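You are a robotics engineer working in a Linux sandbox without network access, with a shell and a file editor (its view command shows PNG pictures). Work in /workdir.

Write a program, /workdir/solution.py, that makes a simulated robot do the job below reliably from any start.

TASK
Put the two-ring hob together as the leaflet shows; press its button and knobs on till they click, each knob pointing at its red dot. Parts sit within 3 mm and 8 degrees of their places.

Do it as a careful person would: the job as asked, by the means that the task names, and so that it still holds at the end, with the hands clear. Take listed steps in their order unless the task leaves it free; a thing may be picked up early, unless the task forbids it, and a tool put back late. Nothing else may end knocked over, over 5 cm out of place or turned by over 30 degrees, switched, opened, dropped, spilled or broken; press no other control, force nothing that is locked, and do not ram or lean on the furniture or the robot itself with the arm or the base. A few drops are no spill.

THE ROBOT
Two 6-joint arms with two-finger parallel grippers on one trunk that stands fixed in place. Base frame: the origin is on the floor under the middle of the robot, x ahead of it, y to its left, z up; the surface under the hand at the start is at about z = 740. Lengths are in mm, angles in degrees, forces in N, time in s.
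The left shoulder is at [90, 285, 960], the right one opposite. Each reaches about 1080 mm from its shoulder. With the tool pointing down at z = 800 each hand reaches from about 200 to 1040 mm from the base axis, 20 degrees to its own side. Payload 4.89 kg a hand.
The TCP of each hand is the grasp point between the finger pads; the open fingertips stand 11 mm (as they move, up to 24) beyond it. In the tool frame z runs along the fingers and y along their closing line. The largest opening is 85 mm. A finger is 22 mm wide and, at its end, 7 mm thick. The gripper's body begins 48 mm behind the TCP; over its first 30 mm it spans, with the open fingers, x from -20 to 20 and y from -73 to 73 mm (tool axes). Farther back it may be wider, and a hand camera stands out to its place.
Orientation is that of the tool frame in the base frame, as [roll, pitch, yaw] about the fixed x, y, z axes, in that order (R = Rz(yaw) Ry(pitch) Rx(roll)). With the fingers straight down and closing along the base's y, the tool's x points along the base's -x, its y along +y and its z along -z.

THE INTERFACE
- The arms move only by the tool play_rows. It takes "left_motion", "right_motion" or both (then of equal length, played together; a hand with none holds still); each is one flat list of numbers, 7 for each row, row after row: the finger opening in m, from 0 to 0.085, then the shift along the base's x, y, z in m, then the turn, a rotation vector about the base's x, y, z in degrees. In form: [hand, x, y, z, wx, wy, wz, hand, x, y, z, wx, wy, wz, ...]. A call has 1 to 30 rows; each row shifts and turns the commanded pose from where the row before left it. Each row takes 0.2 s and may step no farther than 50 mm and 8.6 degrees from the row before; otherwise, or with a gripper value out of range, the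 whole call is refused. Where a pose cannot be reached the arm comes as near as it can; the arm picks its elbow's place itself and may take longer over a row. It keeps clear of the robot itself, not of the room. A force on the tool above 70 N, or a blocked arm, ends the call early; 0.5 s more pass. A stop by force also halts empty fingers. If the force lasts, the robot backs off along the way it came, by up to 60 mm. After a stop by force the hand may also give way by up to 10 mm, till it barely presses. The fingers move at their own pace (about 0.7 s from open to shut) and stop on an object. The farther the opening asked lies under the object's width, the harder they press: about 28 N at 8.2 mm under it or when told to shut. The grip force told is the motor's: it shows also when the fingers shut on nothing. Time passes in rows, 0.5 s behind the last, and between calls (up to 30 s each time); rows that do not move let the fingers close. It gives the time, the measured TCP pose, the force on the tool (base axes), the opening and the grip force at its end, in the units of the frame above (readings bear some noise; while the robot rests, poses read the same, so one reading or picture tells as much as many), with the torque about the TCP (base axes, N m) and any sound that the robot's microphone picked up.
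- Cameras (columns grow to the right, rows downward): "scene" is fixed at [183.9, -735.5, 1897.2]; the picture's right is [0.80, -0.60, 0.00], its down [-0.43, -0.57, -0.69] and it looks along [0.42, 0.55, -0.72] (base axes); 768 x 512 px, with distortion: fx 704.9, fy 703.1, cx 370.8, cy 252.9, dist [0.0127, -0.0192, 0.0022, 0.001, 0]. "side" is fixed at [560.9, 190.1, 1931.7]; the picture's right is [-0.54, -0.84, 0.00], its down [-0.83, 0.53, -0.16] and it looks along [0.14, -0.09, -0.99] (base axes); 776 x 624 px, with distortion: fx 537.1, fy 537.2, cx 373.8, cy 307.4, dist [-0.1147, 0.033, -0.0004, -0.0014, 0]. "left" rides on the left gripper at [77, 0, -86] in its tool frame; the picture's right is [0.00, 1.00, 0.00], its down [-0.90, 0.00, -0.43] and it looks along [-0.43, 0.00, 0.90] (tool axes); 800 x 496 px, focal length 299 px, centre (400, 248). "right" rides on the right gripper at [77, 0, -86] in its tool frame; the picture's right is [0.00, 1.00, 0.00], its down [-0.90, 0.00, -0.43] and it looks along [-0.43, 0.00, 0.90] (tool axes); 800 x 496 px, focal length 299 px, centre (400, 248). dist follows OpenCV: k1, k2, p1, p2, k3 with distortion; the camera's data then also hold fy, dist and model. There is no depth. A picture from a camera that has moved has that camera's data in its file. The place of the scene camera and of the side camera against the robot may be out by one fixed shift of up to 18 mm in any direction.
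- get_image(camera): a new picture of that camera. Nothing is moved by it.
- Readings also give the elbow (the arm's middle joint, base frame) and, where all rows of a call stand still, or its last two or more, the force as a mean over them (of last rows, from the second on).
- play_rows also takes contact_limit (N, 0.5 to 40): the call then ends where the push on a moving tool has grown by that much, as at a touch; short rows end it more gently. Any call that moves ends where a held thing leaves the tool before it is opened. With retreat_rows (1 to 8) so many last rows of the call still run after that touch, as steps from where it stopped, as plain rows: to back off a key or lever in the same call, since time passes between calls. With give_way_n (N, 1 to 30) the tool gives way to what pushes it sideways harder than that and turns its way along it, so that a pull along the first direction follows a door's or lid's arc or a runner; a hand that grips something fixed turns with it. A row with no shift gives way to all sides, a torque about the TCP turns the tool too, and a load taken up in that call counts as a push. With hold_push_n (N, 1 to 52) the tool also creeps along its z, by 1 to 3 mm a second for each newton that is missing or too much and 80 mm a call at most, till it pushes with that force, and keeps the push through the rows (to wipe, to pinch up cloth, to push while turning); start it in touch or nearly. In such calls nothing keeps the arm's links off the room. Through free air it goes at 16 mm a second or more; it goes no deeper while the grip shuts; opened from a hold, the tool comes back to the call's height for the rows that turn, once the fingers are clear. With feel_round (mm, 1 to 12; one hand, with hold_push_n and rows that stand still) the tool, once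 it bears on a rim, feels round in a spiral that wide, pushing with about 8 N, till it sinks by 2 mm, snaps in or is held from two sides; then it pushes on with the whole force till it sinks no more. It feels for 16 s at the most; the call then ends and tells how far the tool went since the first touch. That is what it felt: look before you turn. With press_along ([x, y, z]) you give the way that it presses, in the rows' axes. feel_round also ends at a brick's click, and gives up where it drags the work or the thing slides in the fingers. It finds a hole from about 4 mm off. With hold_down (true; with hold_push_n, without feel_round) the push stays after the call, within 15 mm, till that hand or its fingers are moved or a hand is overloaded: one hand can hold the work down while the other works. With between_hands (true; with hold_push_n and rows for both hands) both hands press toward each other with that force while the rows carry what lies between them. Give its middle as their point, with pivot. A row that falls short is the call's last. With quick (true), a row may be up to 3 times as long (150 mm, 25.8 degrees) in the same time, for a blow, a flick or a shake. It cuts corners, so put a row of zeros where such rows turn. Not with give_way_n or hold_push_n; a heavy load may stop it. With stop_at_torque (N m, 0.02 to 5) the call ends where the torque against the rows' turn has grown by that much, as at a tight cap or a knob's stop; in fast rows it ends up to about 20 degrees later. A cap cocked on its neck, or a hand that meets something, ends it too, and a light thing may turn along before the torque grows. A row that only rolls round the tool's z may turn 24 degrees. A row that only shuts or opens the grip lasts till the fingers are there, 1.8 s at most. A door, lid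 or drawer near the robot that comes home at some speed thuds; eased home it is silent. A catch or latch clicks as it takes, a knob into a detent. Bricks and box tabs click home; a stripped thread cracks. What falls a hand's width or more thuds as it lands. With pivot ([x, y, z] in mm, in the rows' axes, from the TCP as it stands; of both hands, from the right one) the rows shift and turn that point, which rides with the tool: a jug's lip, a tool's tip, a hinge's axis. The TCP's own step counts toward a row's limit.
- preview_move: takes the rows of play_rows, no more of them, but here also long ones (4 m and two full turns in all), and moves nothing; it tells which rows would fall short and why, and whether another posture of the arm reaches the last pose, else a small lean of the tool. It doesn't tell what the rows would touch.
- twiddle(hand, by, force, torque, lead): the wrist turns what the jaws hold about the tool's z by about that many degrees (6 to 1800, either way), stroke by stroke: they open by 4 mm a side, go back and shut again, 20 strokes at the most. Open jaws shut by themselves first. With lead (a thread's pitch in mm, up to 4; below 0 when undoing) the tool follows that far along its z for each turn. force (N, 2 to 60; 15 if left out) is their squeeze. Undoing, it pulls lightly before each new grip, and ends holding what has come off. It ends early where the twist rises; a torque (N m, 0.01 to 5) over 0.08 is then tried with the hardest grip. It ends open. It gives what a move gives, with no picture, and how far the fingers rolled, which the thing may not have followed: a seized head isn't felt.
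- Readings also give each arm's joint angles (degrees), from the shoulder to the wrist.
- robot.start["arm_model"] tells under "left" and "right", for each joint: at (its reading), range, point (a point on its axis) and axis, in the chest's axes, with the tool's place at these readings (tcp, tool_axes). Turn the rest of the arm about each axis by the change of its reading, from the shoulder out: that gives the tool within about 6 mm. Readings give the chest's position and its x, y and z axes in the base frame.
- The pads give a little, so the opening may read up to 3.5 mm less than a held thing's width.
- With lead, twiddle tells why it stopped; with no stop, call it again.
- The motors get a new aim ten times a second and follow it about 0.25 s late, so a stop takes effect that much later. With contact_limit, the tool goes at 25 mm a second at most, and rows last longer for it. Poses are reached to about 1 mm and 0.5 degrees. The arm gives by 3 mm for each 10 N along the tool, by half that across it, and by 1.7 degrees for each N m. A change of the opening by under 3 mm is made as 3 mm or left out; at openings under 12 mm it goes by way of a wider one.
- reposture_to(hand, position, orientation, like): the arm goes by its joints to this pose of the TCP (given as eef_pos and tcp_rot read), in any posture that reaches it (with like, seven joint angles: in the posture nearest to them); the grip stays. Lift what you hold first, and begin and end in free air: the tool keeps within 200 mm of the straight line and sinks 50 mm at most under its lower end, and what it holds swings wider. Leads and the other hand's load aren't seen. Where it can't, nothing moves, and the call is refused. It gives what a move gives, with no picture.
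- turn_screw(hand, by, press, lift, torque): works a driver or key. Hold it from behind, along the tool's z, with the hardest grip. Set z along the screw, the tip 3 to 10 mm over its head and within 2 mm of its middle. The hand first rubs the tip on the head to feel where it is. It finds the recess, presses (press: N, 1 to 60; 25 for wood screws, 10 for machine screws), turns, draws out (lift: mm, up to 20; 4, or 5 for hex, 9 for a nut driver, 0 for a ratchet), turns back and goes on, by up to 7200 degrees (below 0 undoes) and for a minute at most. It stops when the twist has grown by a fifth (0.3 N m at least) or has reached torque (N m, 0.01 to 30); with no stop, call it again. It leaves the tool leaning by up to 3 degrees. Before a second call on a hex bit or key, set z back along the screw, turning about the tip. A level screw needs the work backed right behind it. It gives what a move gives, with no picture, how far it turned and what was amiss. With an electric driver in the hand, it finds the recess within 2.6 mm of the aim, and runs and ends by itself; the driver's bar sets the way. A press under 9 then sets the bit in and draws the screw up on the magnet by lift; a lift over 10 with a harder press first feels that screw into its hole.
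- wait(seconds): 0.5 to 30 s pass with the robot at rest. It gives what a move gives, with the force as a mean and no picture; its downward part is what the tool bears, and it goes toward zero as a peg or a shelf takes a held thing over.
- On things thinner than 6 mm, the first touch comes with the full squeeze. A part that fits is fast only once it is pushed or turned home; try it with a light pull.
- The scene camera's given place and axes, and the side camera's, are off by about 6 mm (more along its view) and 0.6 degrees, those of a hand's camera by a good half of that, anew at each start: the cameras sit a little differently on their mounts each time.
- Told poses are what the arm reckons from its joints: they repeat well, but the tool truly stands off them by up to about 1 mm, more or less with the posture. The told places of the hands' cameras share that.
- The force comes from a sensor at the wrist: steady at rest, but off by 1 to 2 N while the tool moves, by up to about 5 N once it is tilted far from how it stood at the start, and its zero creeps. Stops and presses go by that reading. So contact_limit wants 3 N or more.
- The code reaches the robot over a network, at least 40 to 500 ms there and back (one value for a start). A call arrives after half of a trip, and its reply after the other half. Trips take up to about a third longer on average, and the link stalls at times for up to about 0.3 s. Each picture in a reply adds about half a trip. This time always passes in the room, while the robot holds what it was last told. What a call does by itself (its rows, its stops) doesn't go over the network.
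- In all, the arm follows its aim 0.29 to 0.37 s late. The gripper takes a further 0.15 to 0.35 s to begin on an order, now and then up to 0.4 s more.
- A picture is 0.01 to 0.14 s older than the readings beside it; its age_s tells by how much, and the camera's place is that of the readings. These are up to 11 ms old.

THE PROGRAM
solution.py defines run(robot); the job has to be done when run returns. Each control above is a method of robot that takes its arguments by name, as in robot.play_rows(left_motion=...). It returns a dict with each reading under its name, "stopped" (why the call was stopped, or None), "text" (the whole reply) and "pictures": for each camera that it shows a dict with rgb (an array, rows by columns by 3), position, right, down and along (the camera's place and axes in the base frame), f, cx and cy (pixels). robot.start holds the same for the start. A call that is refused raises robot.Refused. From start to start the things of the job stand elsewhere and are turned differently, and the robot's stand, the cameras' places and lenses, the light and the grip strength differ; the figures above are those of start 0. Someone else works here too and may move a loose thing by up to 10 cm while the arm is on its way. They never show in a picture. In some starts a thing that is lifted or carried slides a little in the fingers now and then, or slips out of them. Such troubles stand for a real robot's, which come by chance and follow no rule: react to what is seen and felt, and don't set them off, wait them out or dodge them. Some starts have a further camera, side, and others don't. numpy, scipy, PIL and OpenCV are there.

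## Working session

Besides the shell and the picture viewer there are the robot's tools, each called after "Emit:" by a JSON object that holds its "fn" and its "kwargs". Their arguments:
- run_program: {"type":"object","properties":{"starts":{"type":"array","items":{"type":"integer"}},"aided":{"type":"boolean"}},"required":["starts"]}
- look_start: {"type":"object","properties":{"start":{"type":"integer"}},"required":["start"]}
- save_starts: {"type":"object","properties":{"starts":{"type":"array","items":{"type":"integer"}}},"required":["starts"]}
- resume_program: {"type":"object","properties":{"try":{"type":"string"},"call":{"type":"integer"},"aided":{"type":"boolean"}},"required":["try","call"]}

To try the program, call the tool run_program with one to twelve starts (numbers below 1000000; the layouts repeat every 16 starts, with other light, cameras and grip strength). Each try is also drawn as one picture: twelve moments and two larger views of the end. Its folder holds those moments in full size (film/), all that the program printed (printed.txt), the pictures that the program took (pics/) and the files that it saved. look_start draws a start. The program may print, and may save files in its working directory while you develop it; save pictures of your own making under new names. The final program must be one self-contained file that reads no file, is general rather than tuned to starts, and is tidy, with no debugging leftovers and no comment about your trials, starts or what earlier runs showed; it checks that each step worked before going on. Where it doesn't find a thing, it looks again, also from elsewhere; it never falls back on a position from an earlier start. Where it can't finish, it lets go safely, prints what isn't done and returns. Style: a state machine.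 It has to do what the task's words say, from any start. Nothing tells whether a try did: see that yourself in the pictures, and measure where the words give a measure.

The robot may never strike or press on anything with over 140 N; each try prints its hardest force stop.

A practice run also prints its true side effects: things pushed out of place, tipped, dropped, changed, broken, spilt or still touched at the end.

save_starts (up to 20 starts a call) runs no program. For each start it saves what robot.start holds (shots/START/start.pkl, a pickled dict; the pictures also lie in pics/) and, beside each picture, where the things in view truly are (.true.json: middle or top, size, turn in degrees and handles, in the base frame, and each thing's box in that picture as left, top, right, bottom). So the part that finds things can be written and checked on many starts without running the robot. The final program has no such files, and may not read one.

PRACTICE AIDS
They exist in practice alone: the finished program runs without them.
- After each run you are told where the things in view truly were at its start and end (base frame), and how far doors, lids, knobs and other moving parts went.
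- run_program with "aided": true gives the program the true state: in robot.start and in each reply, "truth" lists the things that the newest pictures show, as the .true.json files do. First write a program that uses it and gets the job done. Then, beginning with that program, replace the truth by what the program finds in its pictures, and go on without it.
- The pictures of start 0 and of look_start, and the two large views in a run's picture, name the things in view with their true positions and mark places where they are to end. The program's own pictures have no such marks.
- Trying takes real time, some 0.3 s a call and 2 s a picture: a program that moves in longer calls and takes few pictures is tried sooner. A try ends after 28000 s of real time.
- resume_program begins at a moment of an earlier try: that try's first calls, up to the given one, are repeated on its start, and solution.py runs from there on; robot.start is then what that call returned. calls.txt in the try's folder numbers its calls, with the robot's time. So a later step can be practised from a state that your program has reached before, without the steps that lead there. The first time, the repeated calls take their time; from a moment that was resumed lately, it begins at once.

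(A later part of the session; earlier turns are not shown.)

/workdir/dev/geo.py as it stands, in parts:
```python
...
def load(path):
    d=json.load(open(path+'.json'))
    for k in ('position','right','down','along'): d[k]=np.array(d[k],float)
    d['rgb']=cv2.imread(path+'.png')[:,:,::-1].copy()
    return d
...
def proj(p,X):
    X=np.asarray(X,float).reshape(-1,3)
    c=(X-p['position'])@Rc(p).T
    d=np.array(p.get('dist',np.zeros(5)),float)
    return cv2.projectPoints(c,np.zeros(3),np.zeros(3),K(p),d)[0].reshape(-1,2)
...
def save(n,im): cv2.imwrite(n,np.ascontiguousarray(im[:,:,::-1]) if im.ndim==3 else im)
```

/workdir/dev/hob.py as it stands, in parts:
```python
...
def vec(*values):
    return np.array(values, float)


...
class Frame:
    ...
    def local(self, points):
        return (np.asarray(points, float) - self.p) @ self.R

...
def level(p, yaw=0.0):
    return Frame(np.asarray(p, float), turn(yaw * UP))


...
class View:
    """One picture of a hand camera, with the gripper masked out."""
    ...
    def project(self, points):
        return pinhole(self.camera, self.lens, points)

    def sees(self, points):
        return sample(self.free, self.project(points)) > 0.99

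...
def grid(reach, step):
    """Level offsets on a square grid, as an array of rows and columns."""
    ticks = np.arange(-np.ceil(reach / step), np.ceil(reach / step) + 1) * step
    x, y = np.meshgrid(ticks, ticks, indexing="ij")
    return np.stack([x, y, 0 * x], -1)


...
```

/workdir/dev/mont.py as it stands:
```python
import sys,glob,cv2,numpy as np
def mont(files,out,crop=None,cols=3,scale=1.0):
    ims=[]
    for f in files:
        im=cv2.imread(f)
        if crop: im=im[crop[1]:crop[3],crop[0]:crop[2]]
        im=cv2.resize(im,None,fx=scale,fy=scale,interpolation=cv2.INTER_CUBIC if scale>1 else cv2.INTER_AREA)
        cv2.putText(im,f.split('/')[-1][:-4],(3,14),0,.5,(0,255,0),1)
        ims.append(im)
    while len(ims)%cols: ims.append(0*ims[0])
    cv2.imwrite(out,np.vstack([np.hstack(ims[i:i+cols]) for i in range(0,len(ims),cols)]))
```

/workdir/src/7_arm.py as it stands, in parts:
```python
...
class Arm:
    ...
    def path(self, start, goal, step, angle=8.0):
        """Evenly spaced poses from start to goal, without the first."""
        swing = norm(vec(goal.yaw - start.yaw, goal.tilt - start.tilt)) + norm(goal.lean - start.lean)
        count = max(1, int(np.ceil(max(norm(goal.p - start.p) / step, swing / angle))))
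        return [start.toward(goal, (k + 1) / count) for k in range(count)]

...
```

View /workdir/v/leaf.png

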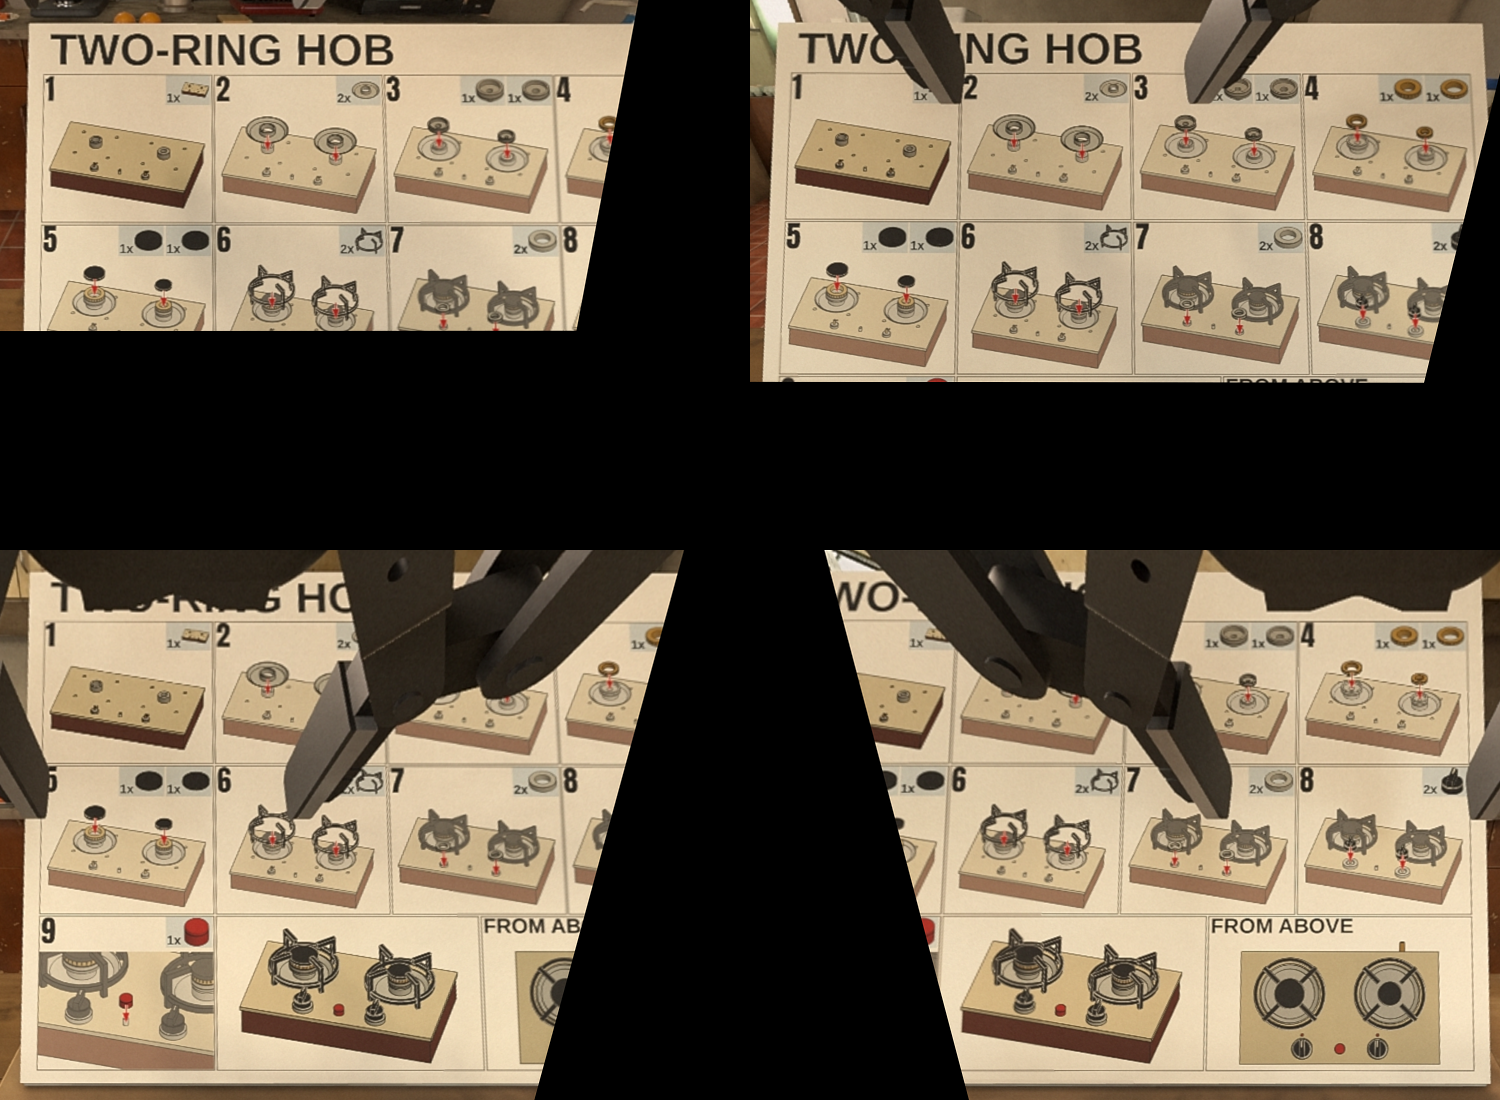

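```bash
cd /workdir && python3 - <<'E'
import sys; sys.path.insert(0,'dev')
from mont import mont
r='runs/005_start6/pics/'
mont([r+n+'_left.png' for n in ('085','111','136','160','184','207')],'v/a.png',(200,100,600,496),3,1.3)
import glob
f=sorted(glob.glob(r+'*_right.png'))[1:]
mont(f,'v/b.png',(200,20,600,330),4,1.0)
E
```

```text
(no output)
```

View /workdir/v/a.png

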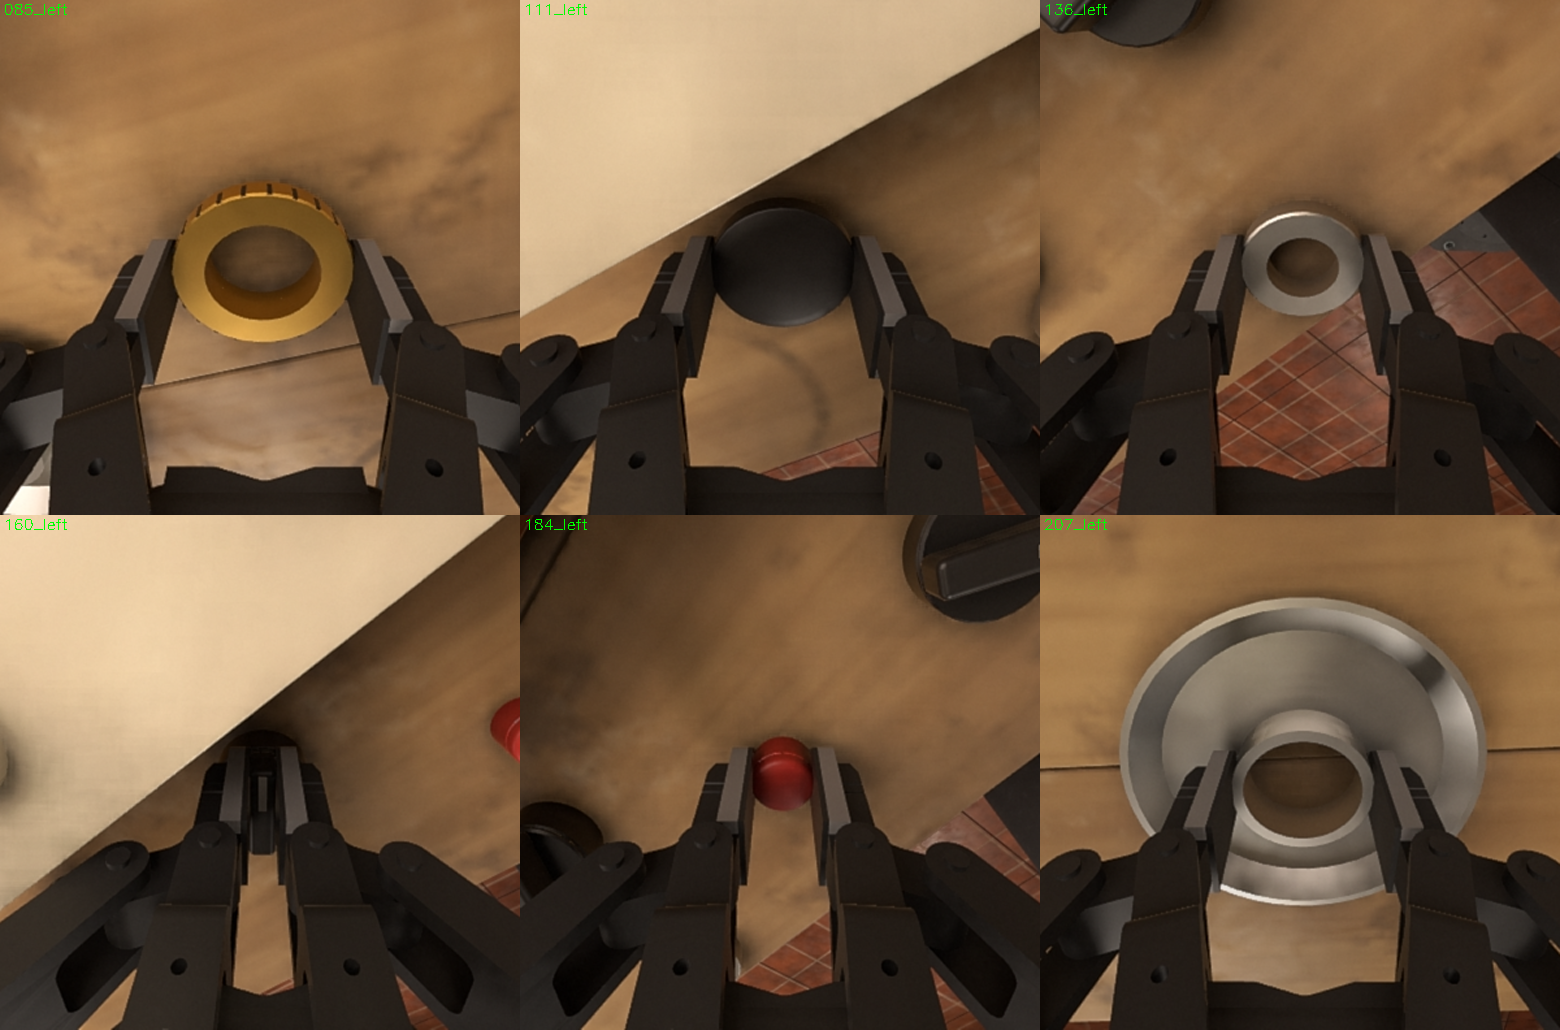

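View /workdir/v/b.png

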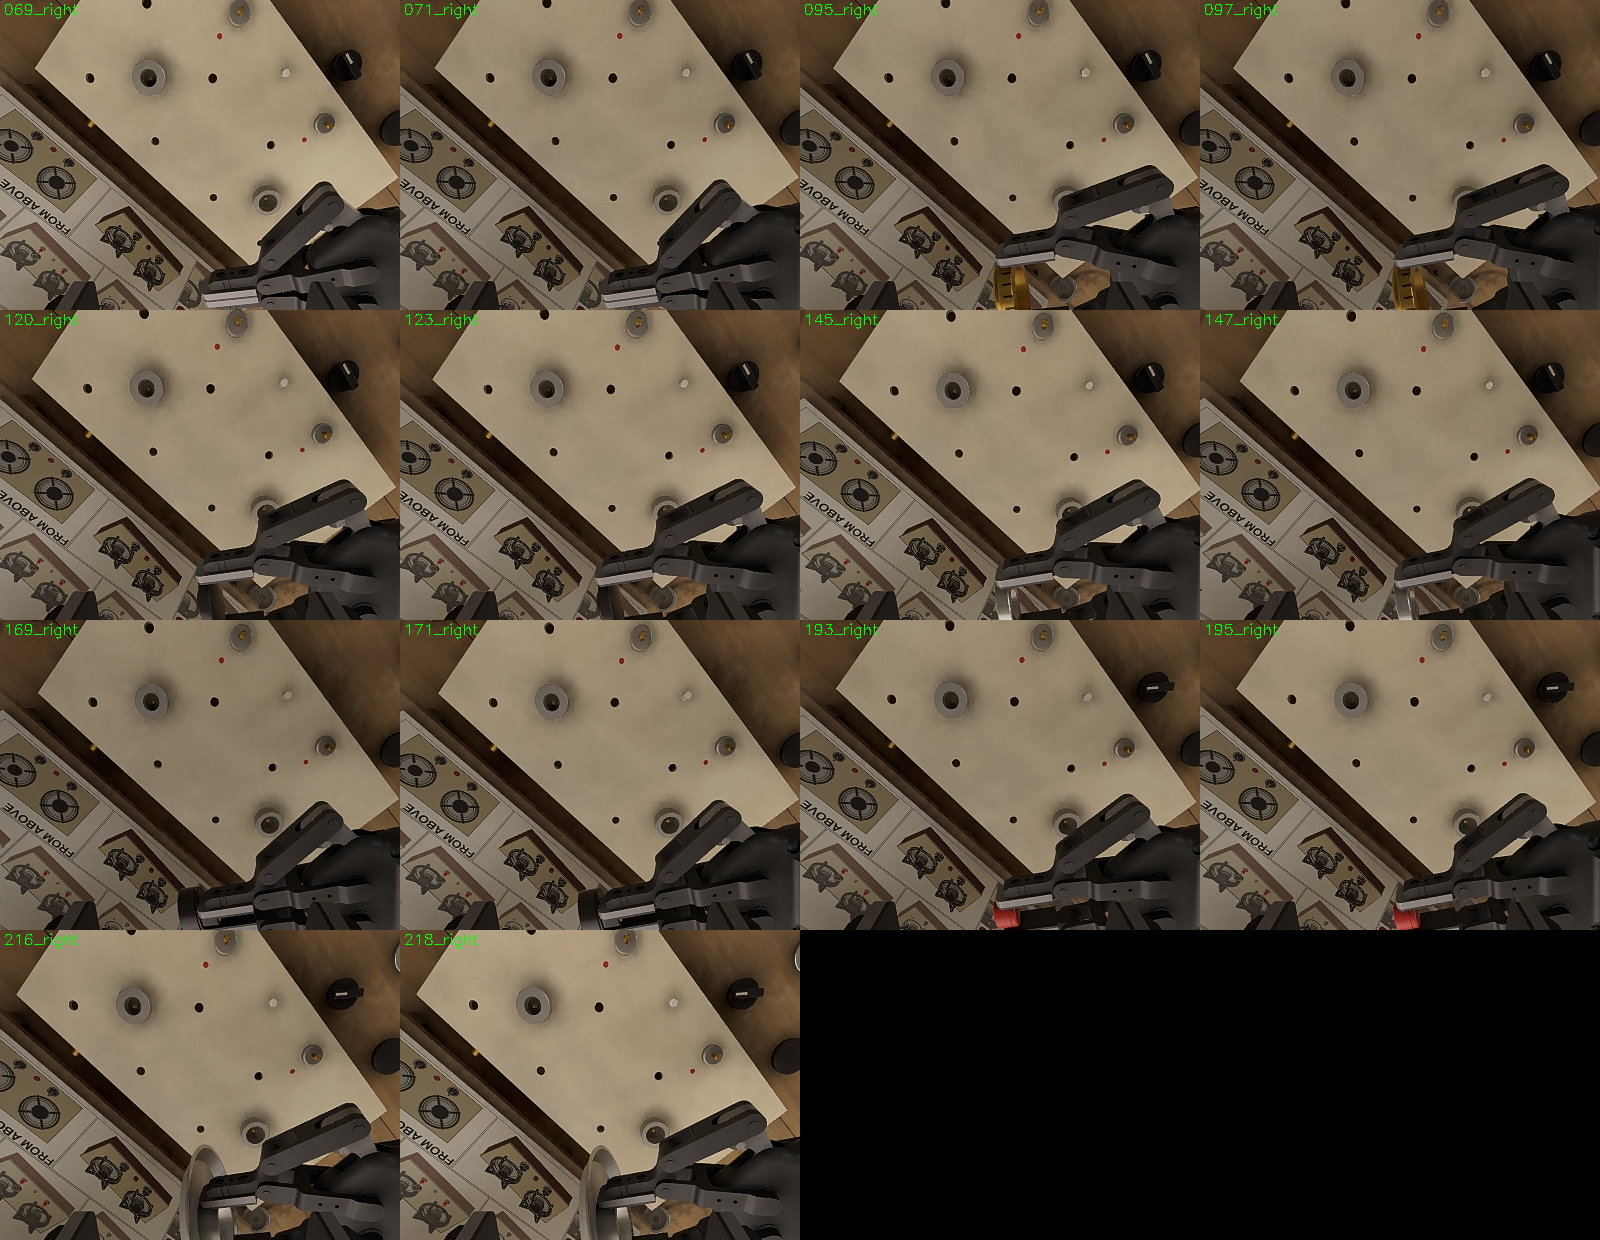

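```bash
cd /workdir && cat > dev/data.py <<'E'
import sys,glob,json,pickle,cv2,numpy as np
sys.path.insert(0,'/workdir/dev')
import geo
from hob import *
RUNS=['runs/007_start17']+['runs/008_start%d'%s for s in (16,18,24,26,28,29)]
def survey(run,n=4):
    cal=pickle.load(open('/workdir/'+run+'/cal.pkl','rb'));out=[]
    for side in ('left','right'):
        for f in sorted(glob.glob(f'/workdir/{run}/pics/*_{side}.png'))[-n:]:
            v=View(geo.load(f[:-4]),cal[side][2],85);v.side=side;v.hob=level(cal[side][0],cal[side][1]);v.name=f;v.raw=geo.load(f[:-4])['rgb'];out.append(v)
    return out
def truth(start):
    T={}
    for f in glob.glob(f'/workdir/shots/{start%16}/pics/*.true.json'):
        for t in json.load(open(f))['things']: T[(t['name'],tuple(t['centre']))]=t
    return list(T.values())
def orth(v,c,half,res):
    g=grid(half,res)[::-1,::-1]+c
    return cv2.remap(v.raw,v.project(g).astype(np.float32),None,cv2.INTER_CUBIC)
def sheet(ims,cols,out):
    ims=list(ims)
    while len(ims)%cols: ims.append(0*ims[0])
    geo.save(out,np.vstack([np.hstack(ims[i:i+cols]) for i in range(0,len(ims),cols)]).astype(np.uint8))
E
python3 - <<'E'
import sys; sys.path.insert(0,'dev')
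from data import *
ims=[]
for r in RUNS[:6]:
    V=survey(r)
    for v in (V[3],V[7]):
        s=1 if v.side=='left' else -1
        im=orth(v,v.hob(vec(150,s*230,-20)),100,0.5)
        for k in range(0,401,40):
            im[k,::4]=(0,255,0);im[::4,k]=(0,255,0)
        ims.append(im)
sheet(ims,4,'v/a.png')
E
```

```text
(no output)
```

View /workdir/v/a.png

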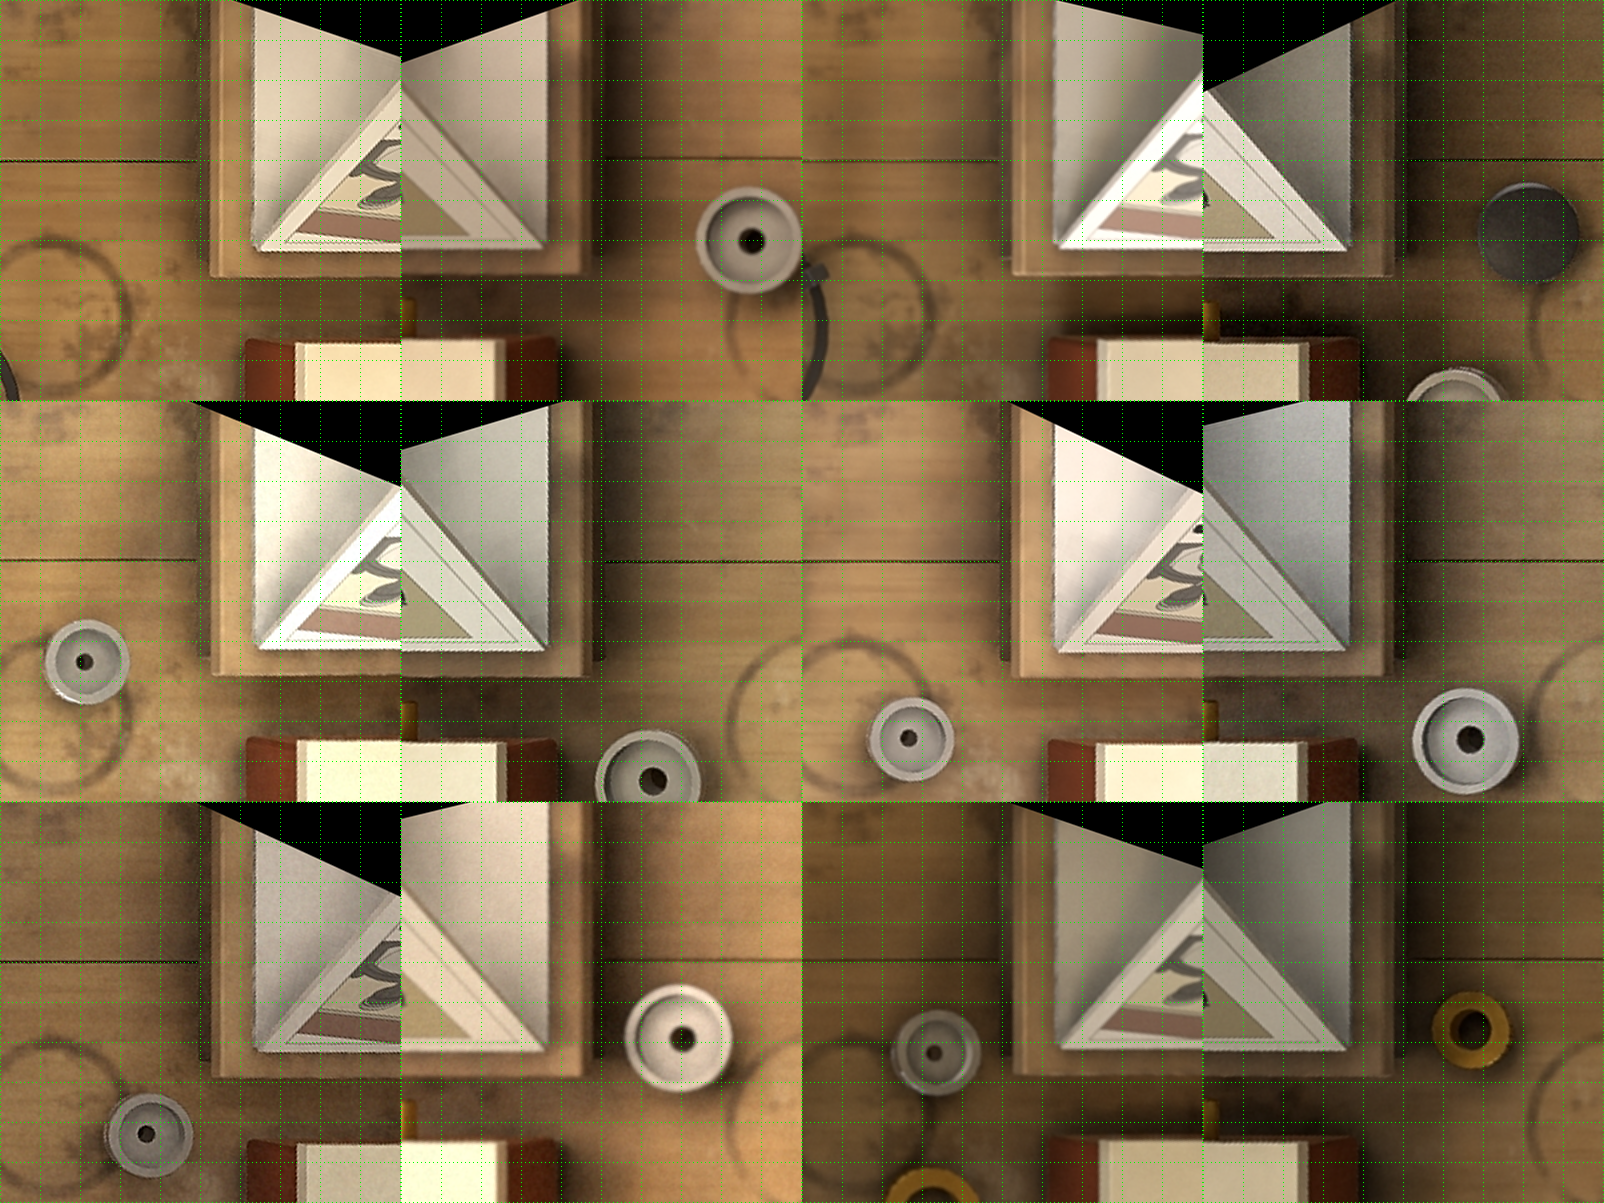

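```bash
cd /workdir && python3 - <<'E'
import sys; sys.path.insert(0,'dev')
from data import *
V=survey('runs/008_start18',9)
ims=[]
for i,v in enumerate(V):
    s=1 if v.side=='left' else -1
    c=v.hob(vec(130,s*215,-20))
    if v.sees(c[None])[0]:
        im=orth(v,c,50,0.25)
        for k in range(0,401,40):
            im[k,::4]=(0,255,0);im[::4,k]=(0,255,0)
        cv2.putText(im,str(i),(3,14),0,.5,(0,255,0),1)
        print(i,v.side,v.hob.local(v.camera.p).round(1))
        ims.append(im)
sheet(ims,4,'v/a.png')
E
```

```text
0 left [-90.  132.9 200.7]
2 left [-50.6  61.8 190.7]
3 left [ -5.6  47.5 198.6]
4 left [-57.3  94.2 190. ]
5 left [-214.2  117.2  260.1]
8 left [110.  359.4 259.9]
9 right [ -95.  -124.   201.6]
11 right [-23.  -43.7 192.1]
12 right [ -5.7 -44.1 201.6]
13 right [-60.7 -84.4 191.4]
17 right [ 108.2 -357.   261. ]
```

View /workdir/v/a.png

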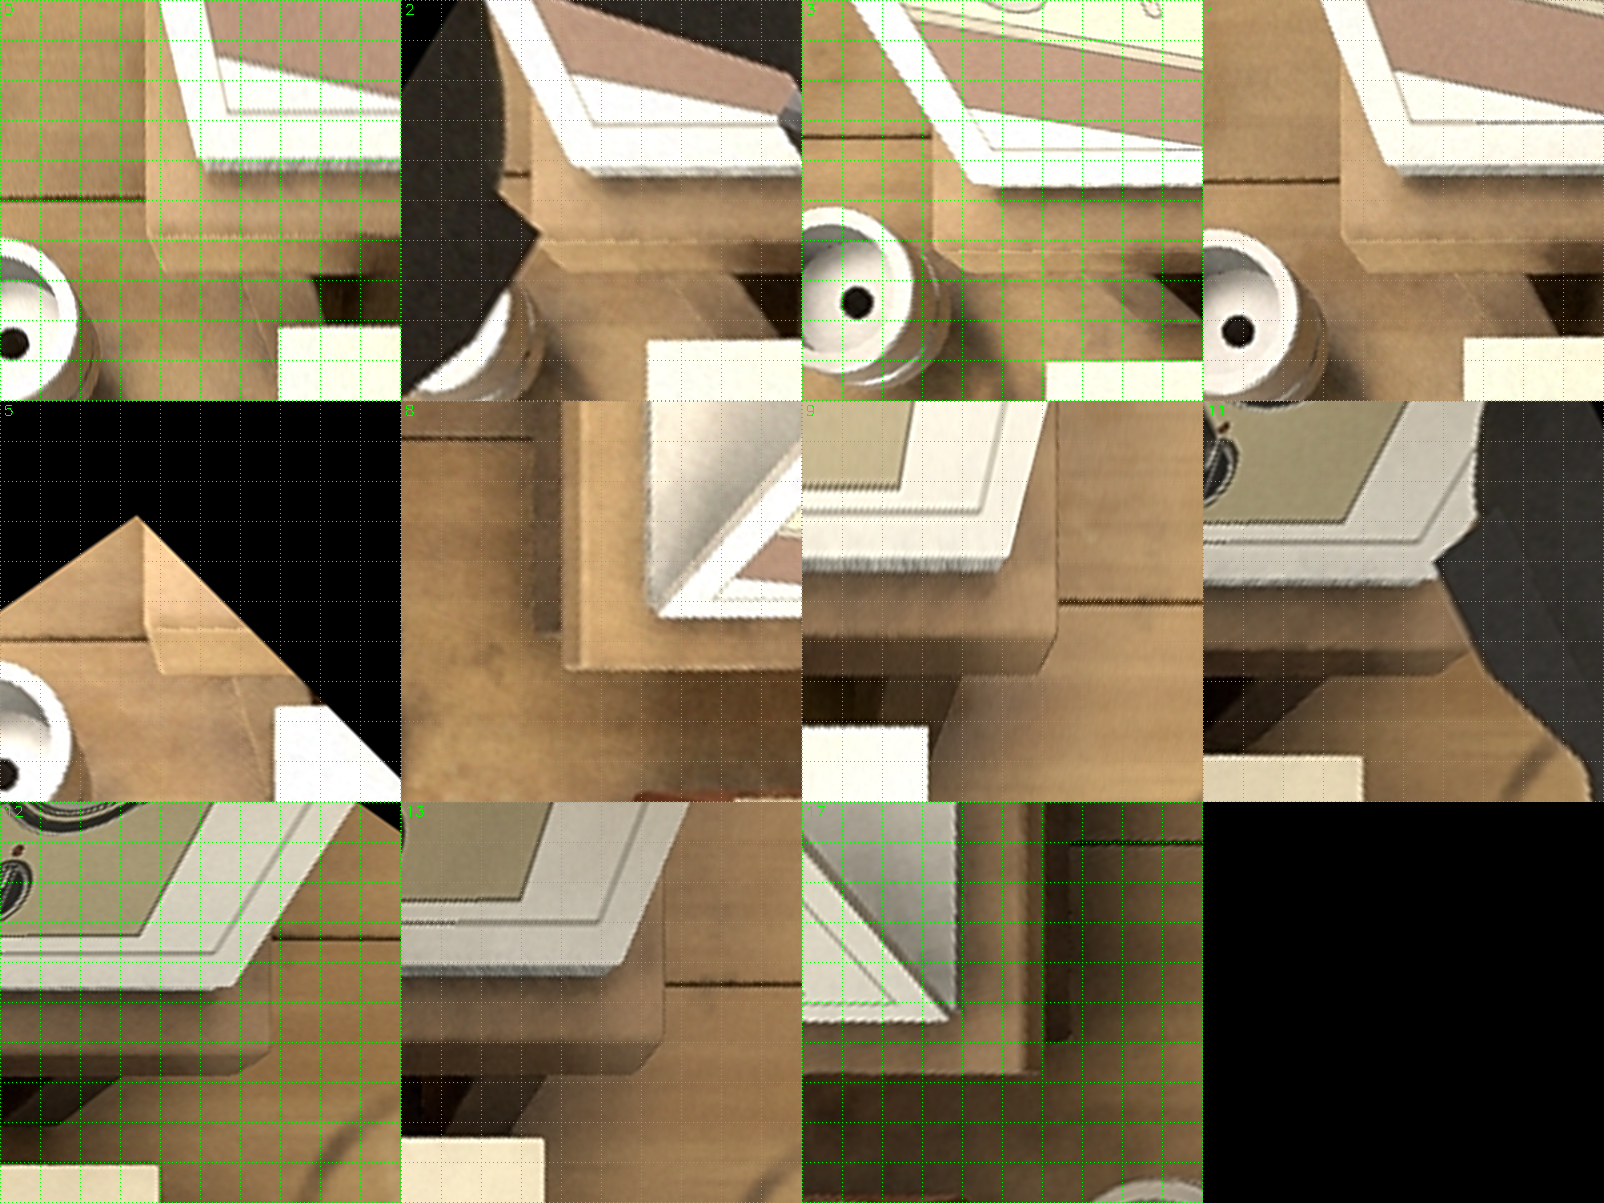

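```bash
cd /workdir
python3 - <<'E'
import sys; sys.path.insert(0,'dev')
from data import *
ims=[]
for s in range(16):
  for cam in ('scene','side'):
    try: p=geo.load(f'shots/{s}/pics/000_{cam}')
    except Exception as e: continue
    for side in ('left','right'):
        c=geo.load(f'shots/{s}/pics/000_{side}')
        u=geo.proj(p,c['position'])[0]
        if 50<u[0]<p['rgb'].shape[1]-50 and 50<u[1]<p['rgb'].shape[0]-50 and len(ims)<12 and cam=='scene':
            im=cv2.resize(p['rgb'][int(u[1])-50:int(u[1])+50,int(u[0])-50:int(u[0])+50],None,fx=4,fy=4,interpolation=cv2.INTER_CUBIC)
            R=np.array([c['right'],c['down'],c['along']]).T
            pts=np.array([[a,b,d] for a in(-25,25) for b in(-25,25) for d in (3,-30)])@R.T+c['position']
            q=(geo.proj(p,pts)-np.array([int(u[0])-50,int(u[1])-50])+.5)*4
            for i in range(8):
                for j in (1,2,4):
                    if i&j==0: cv2.line(im,tuple(q[i].astype(int)),tuple(q[i|j].astype(int)),(0,255,0),1)
            ims.append(im)
sheet(ims,4,'v/a.png')
from mont import mont
f=sorted(glob.glob('runs/004_start6/pics/*_left.png'))[1:]
mont(f,'v/b.png',(200,30,600,330),6,0.66)
E
```

```text
(no output)
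```

View /workdir/v/a.png

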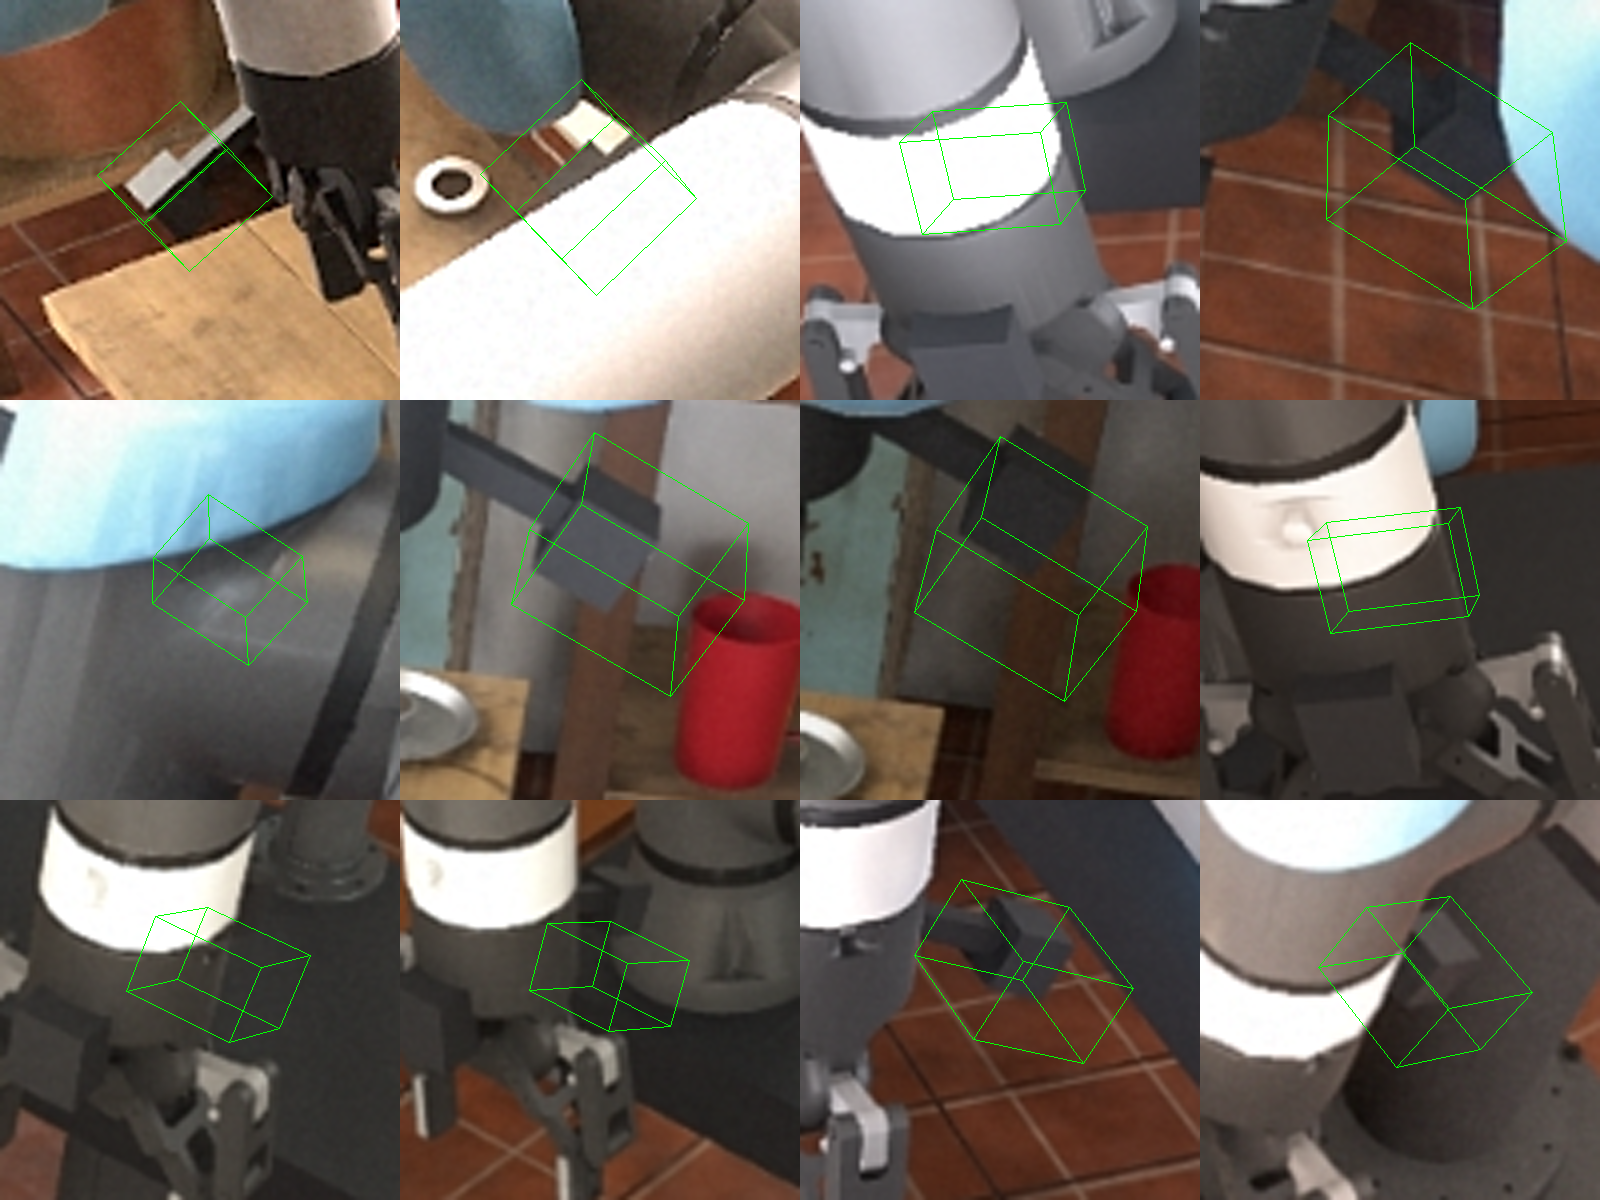

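View /workdir/v/b.png

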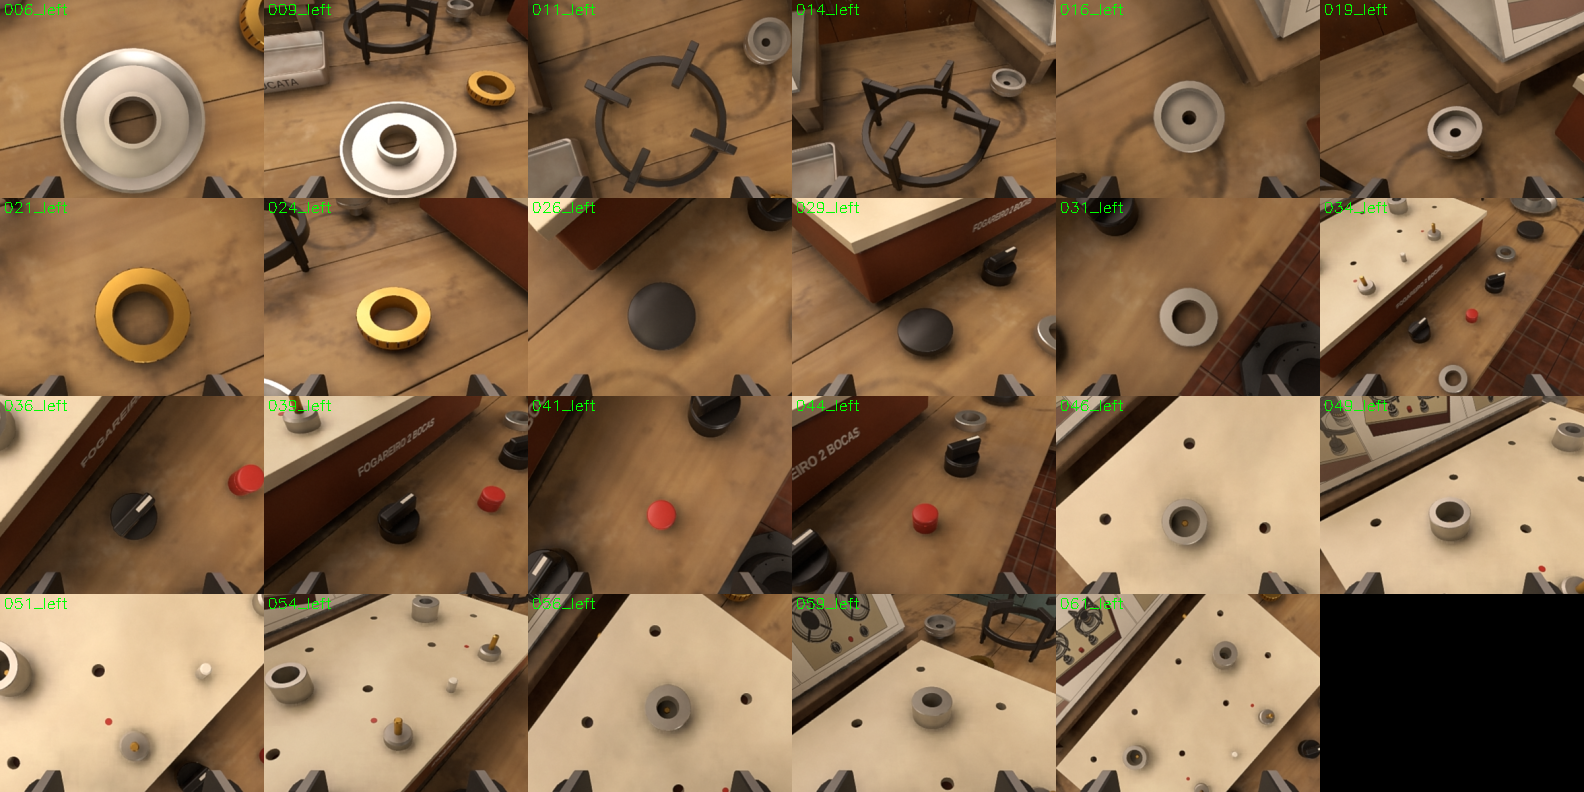

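```bash
cd /workdir && python3 - <<'E'
import sys; sys.path.insert(0,'dev')
from data import *
r='runs/004_start6/pics/'
def c(n,x,y,h):
    im=cv2.imread(r+n+'_left.png')[:,:,::-1][y-h:y+h,x-h:x+h].astype(np.float32)
    im=255*(im/255)**0.7
    return cv2.resize(im,(520,520),interpolation=cv2.INTER_CUBIC).clip(0,255)
sheet([c('014',402,220,120),c('019',404,230,55),c('039',404,218,50),c('036',403,212,50),c('044',402,215,35),c('054',403,238,40)],3,'v/a.png')
E
```

```text
(no output)
```

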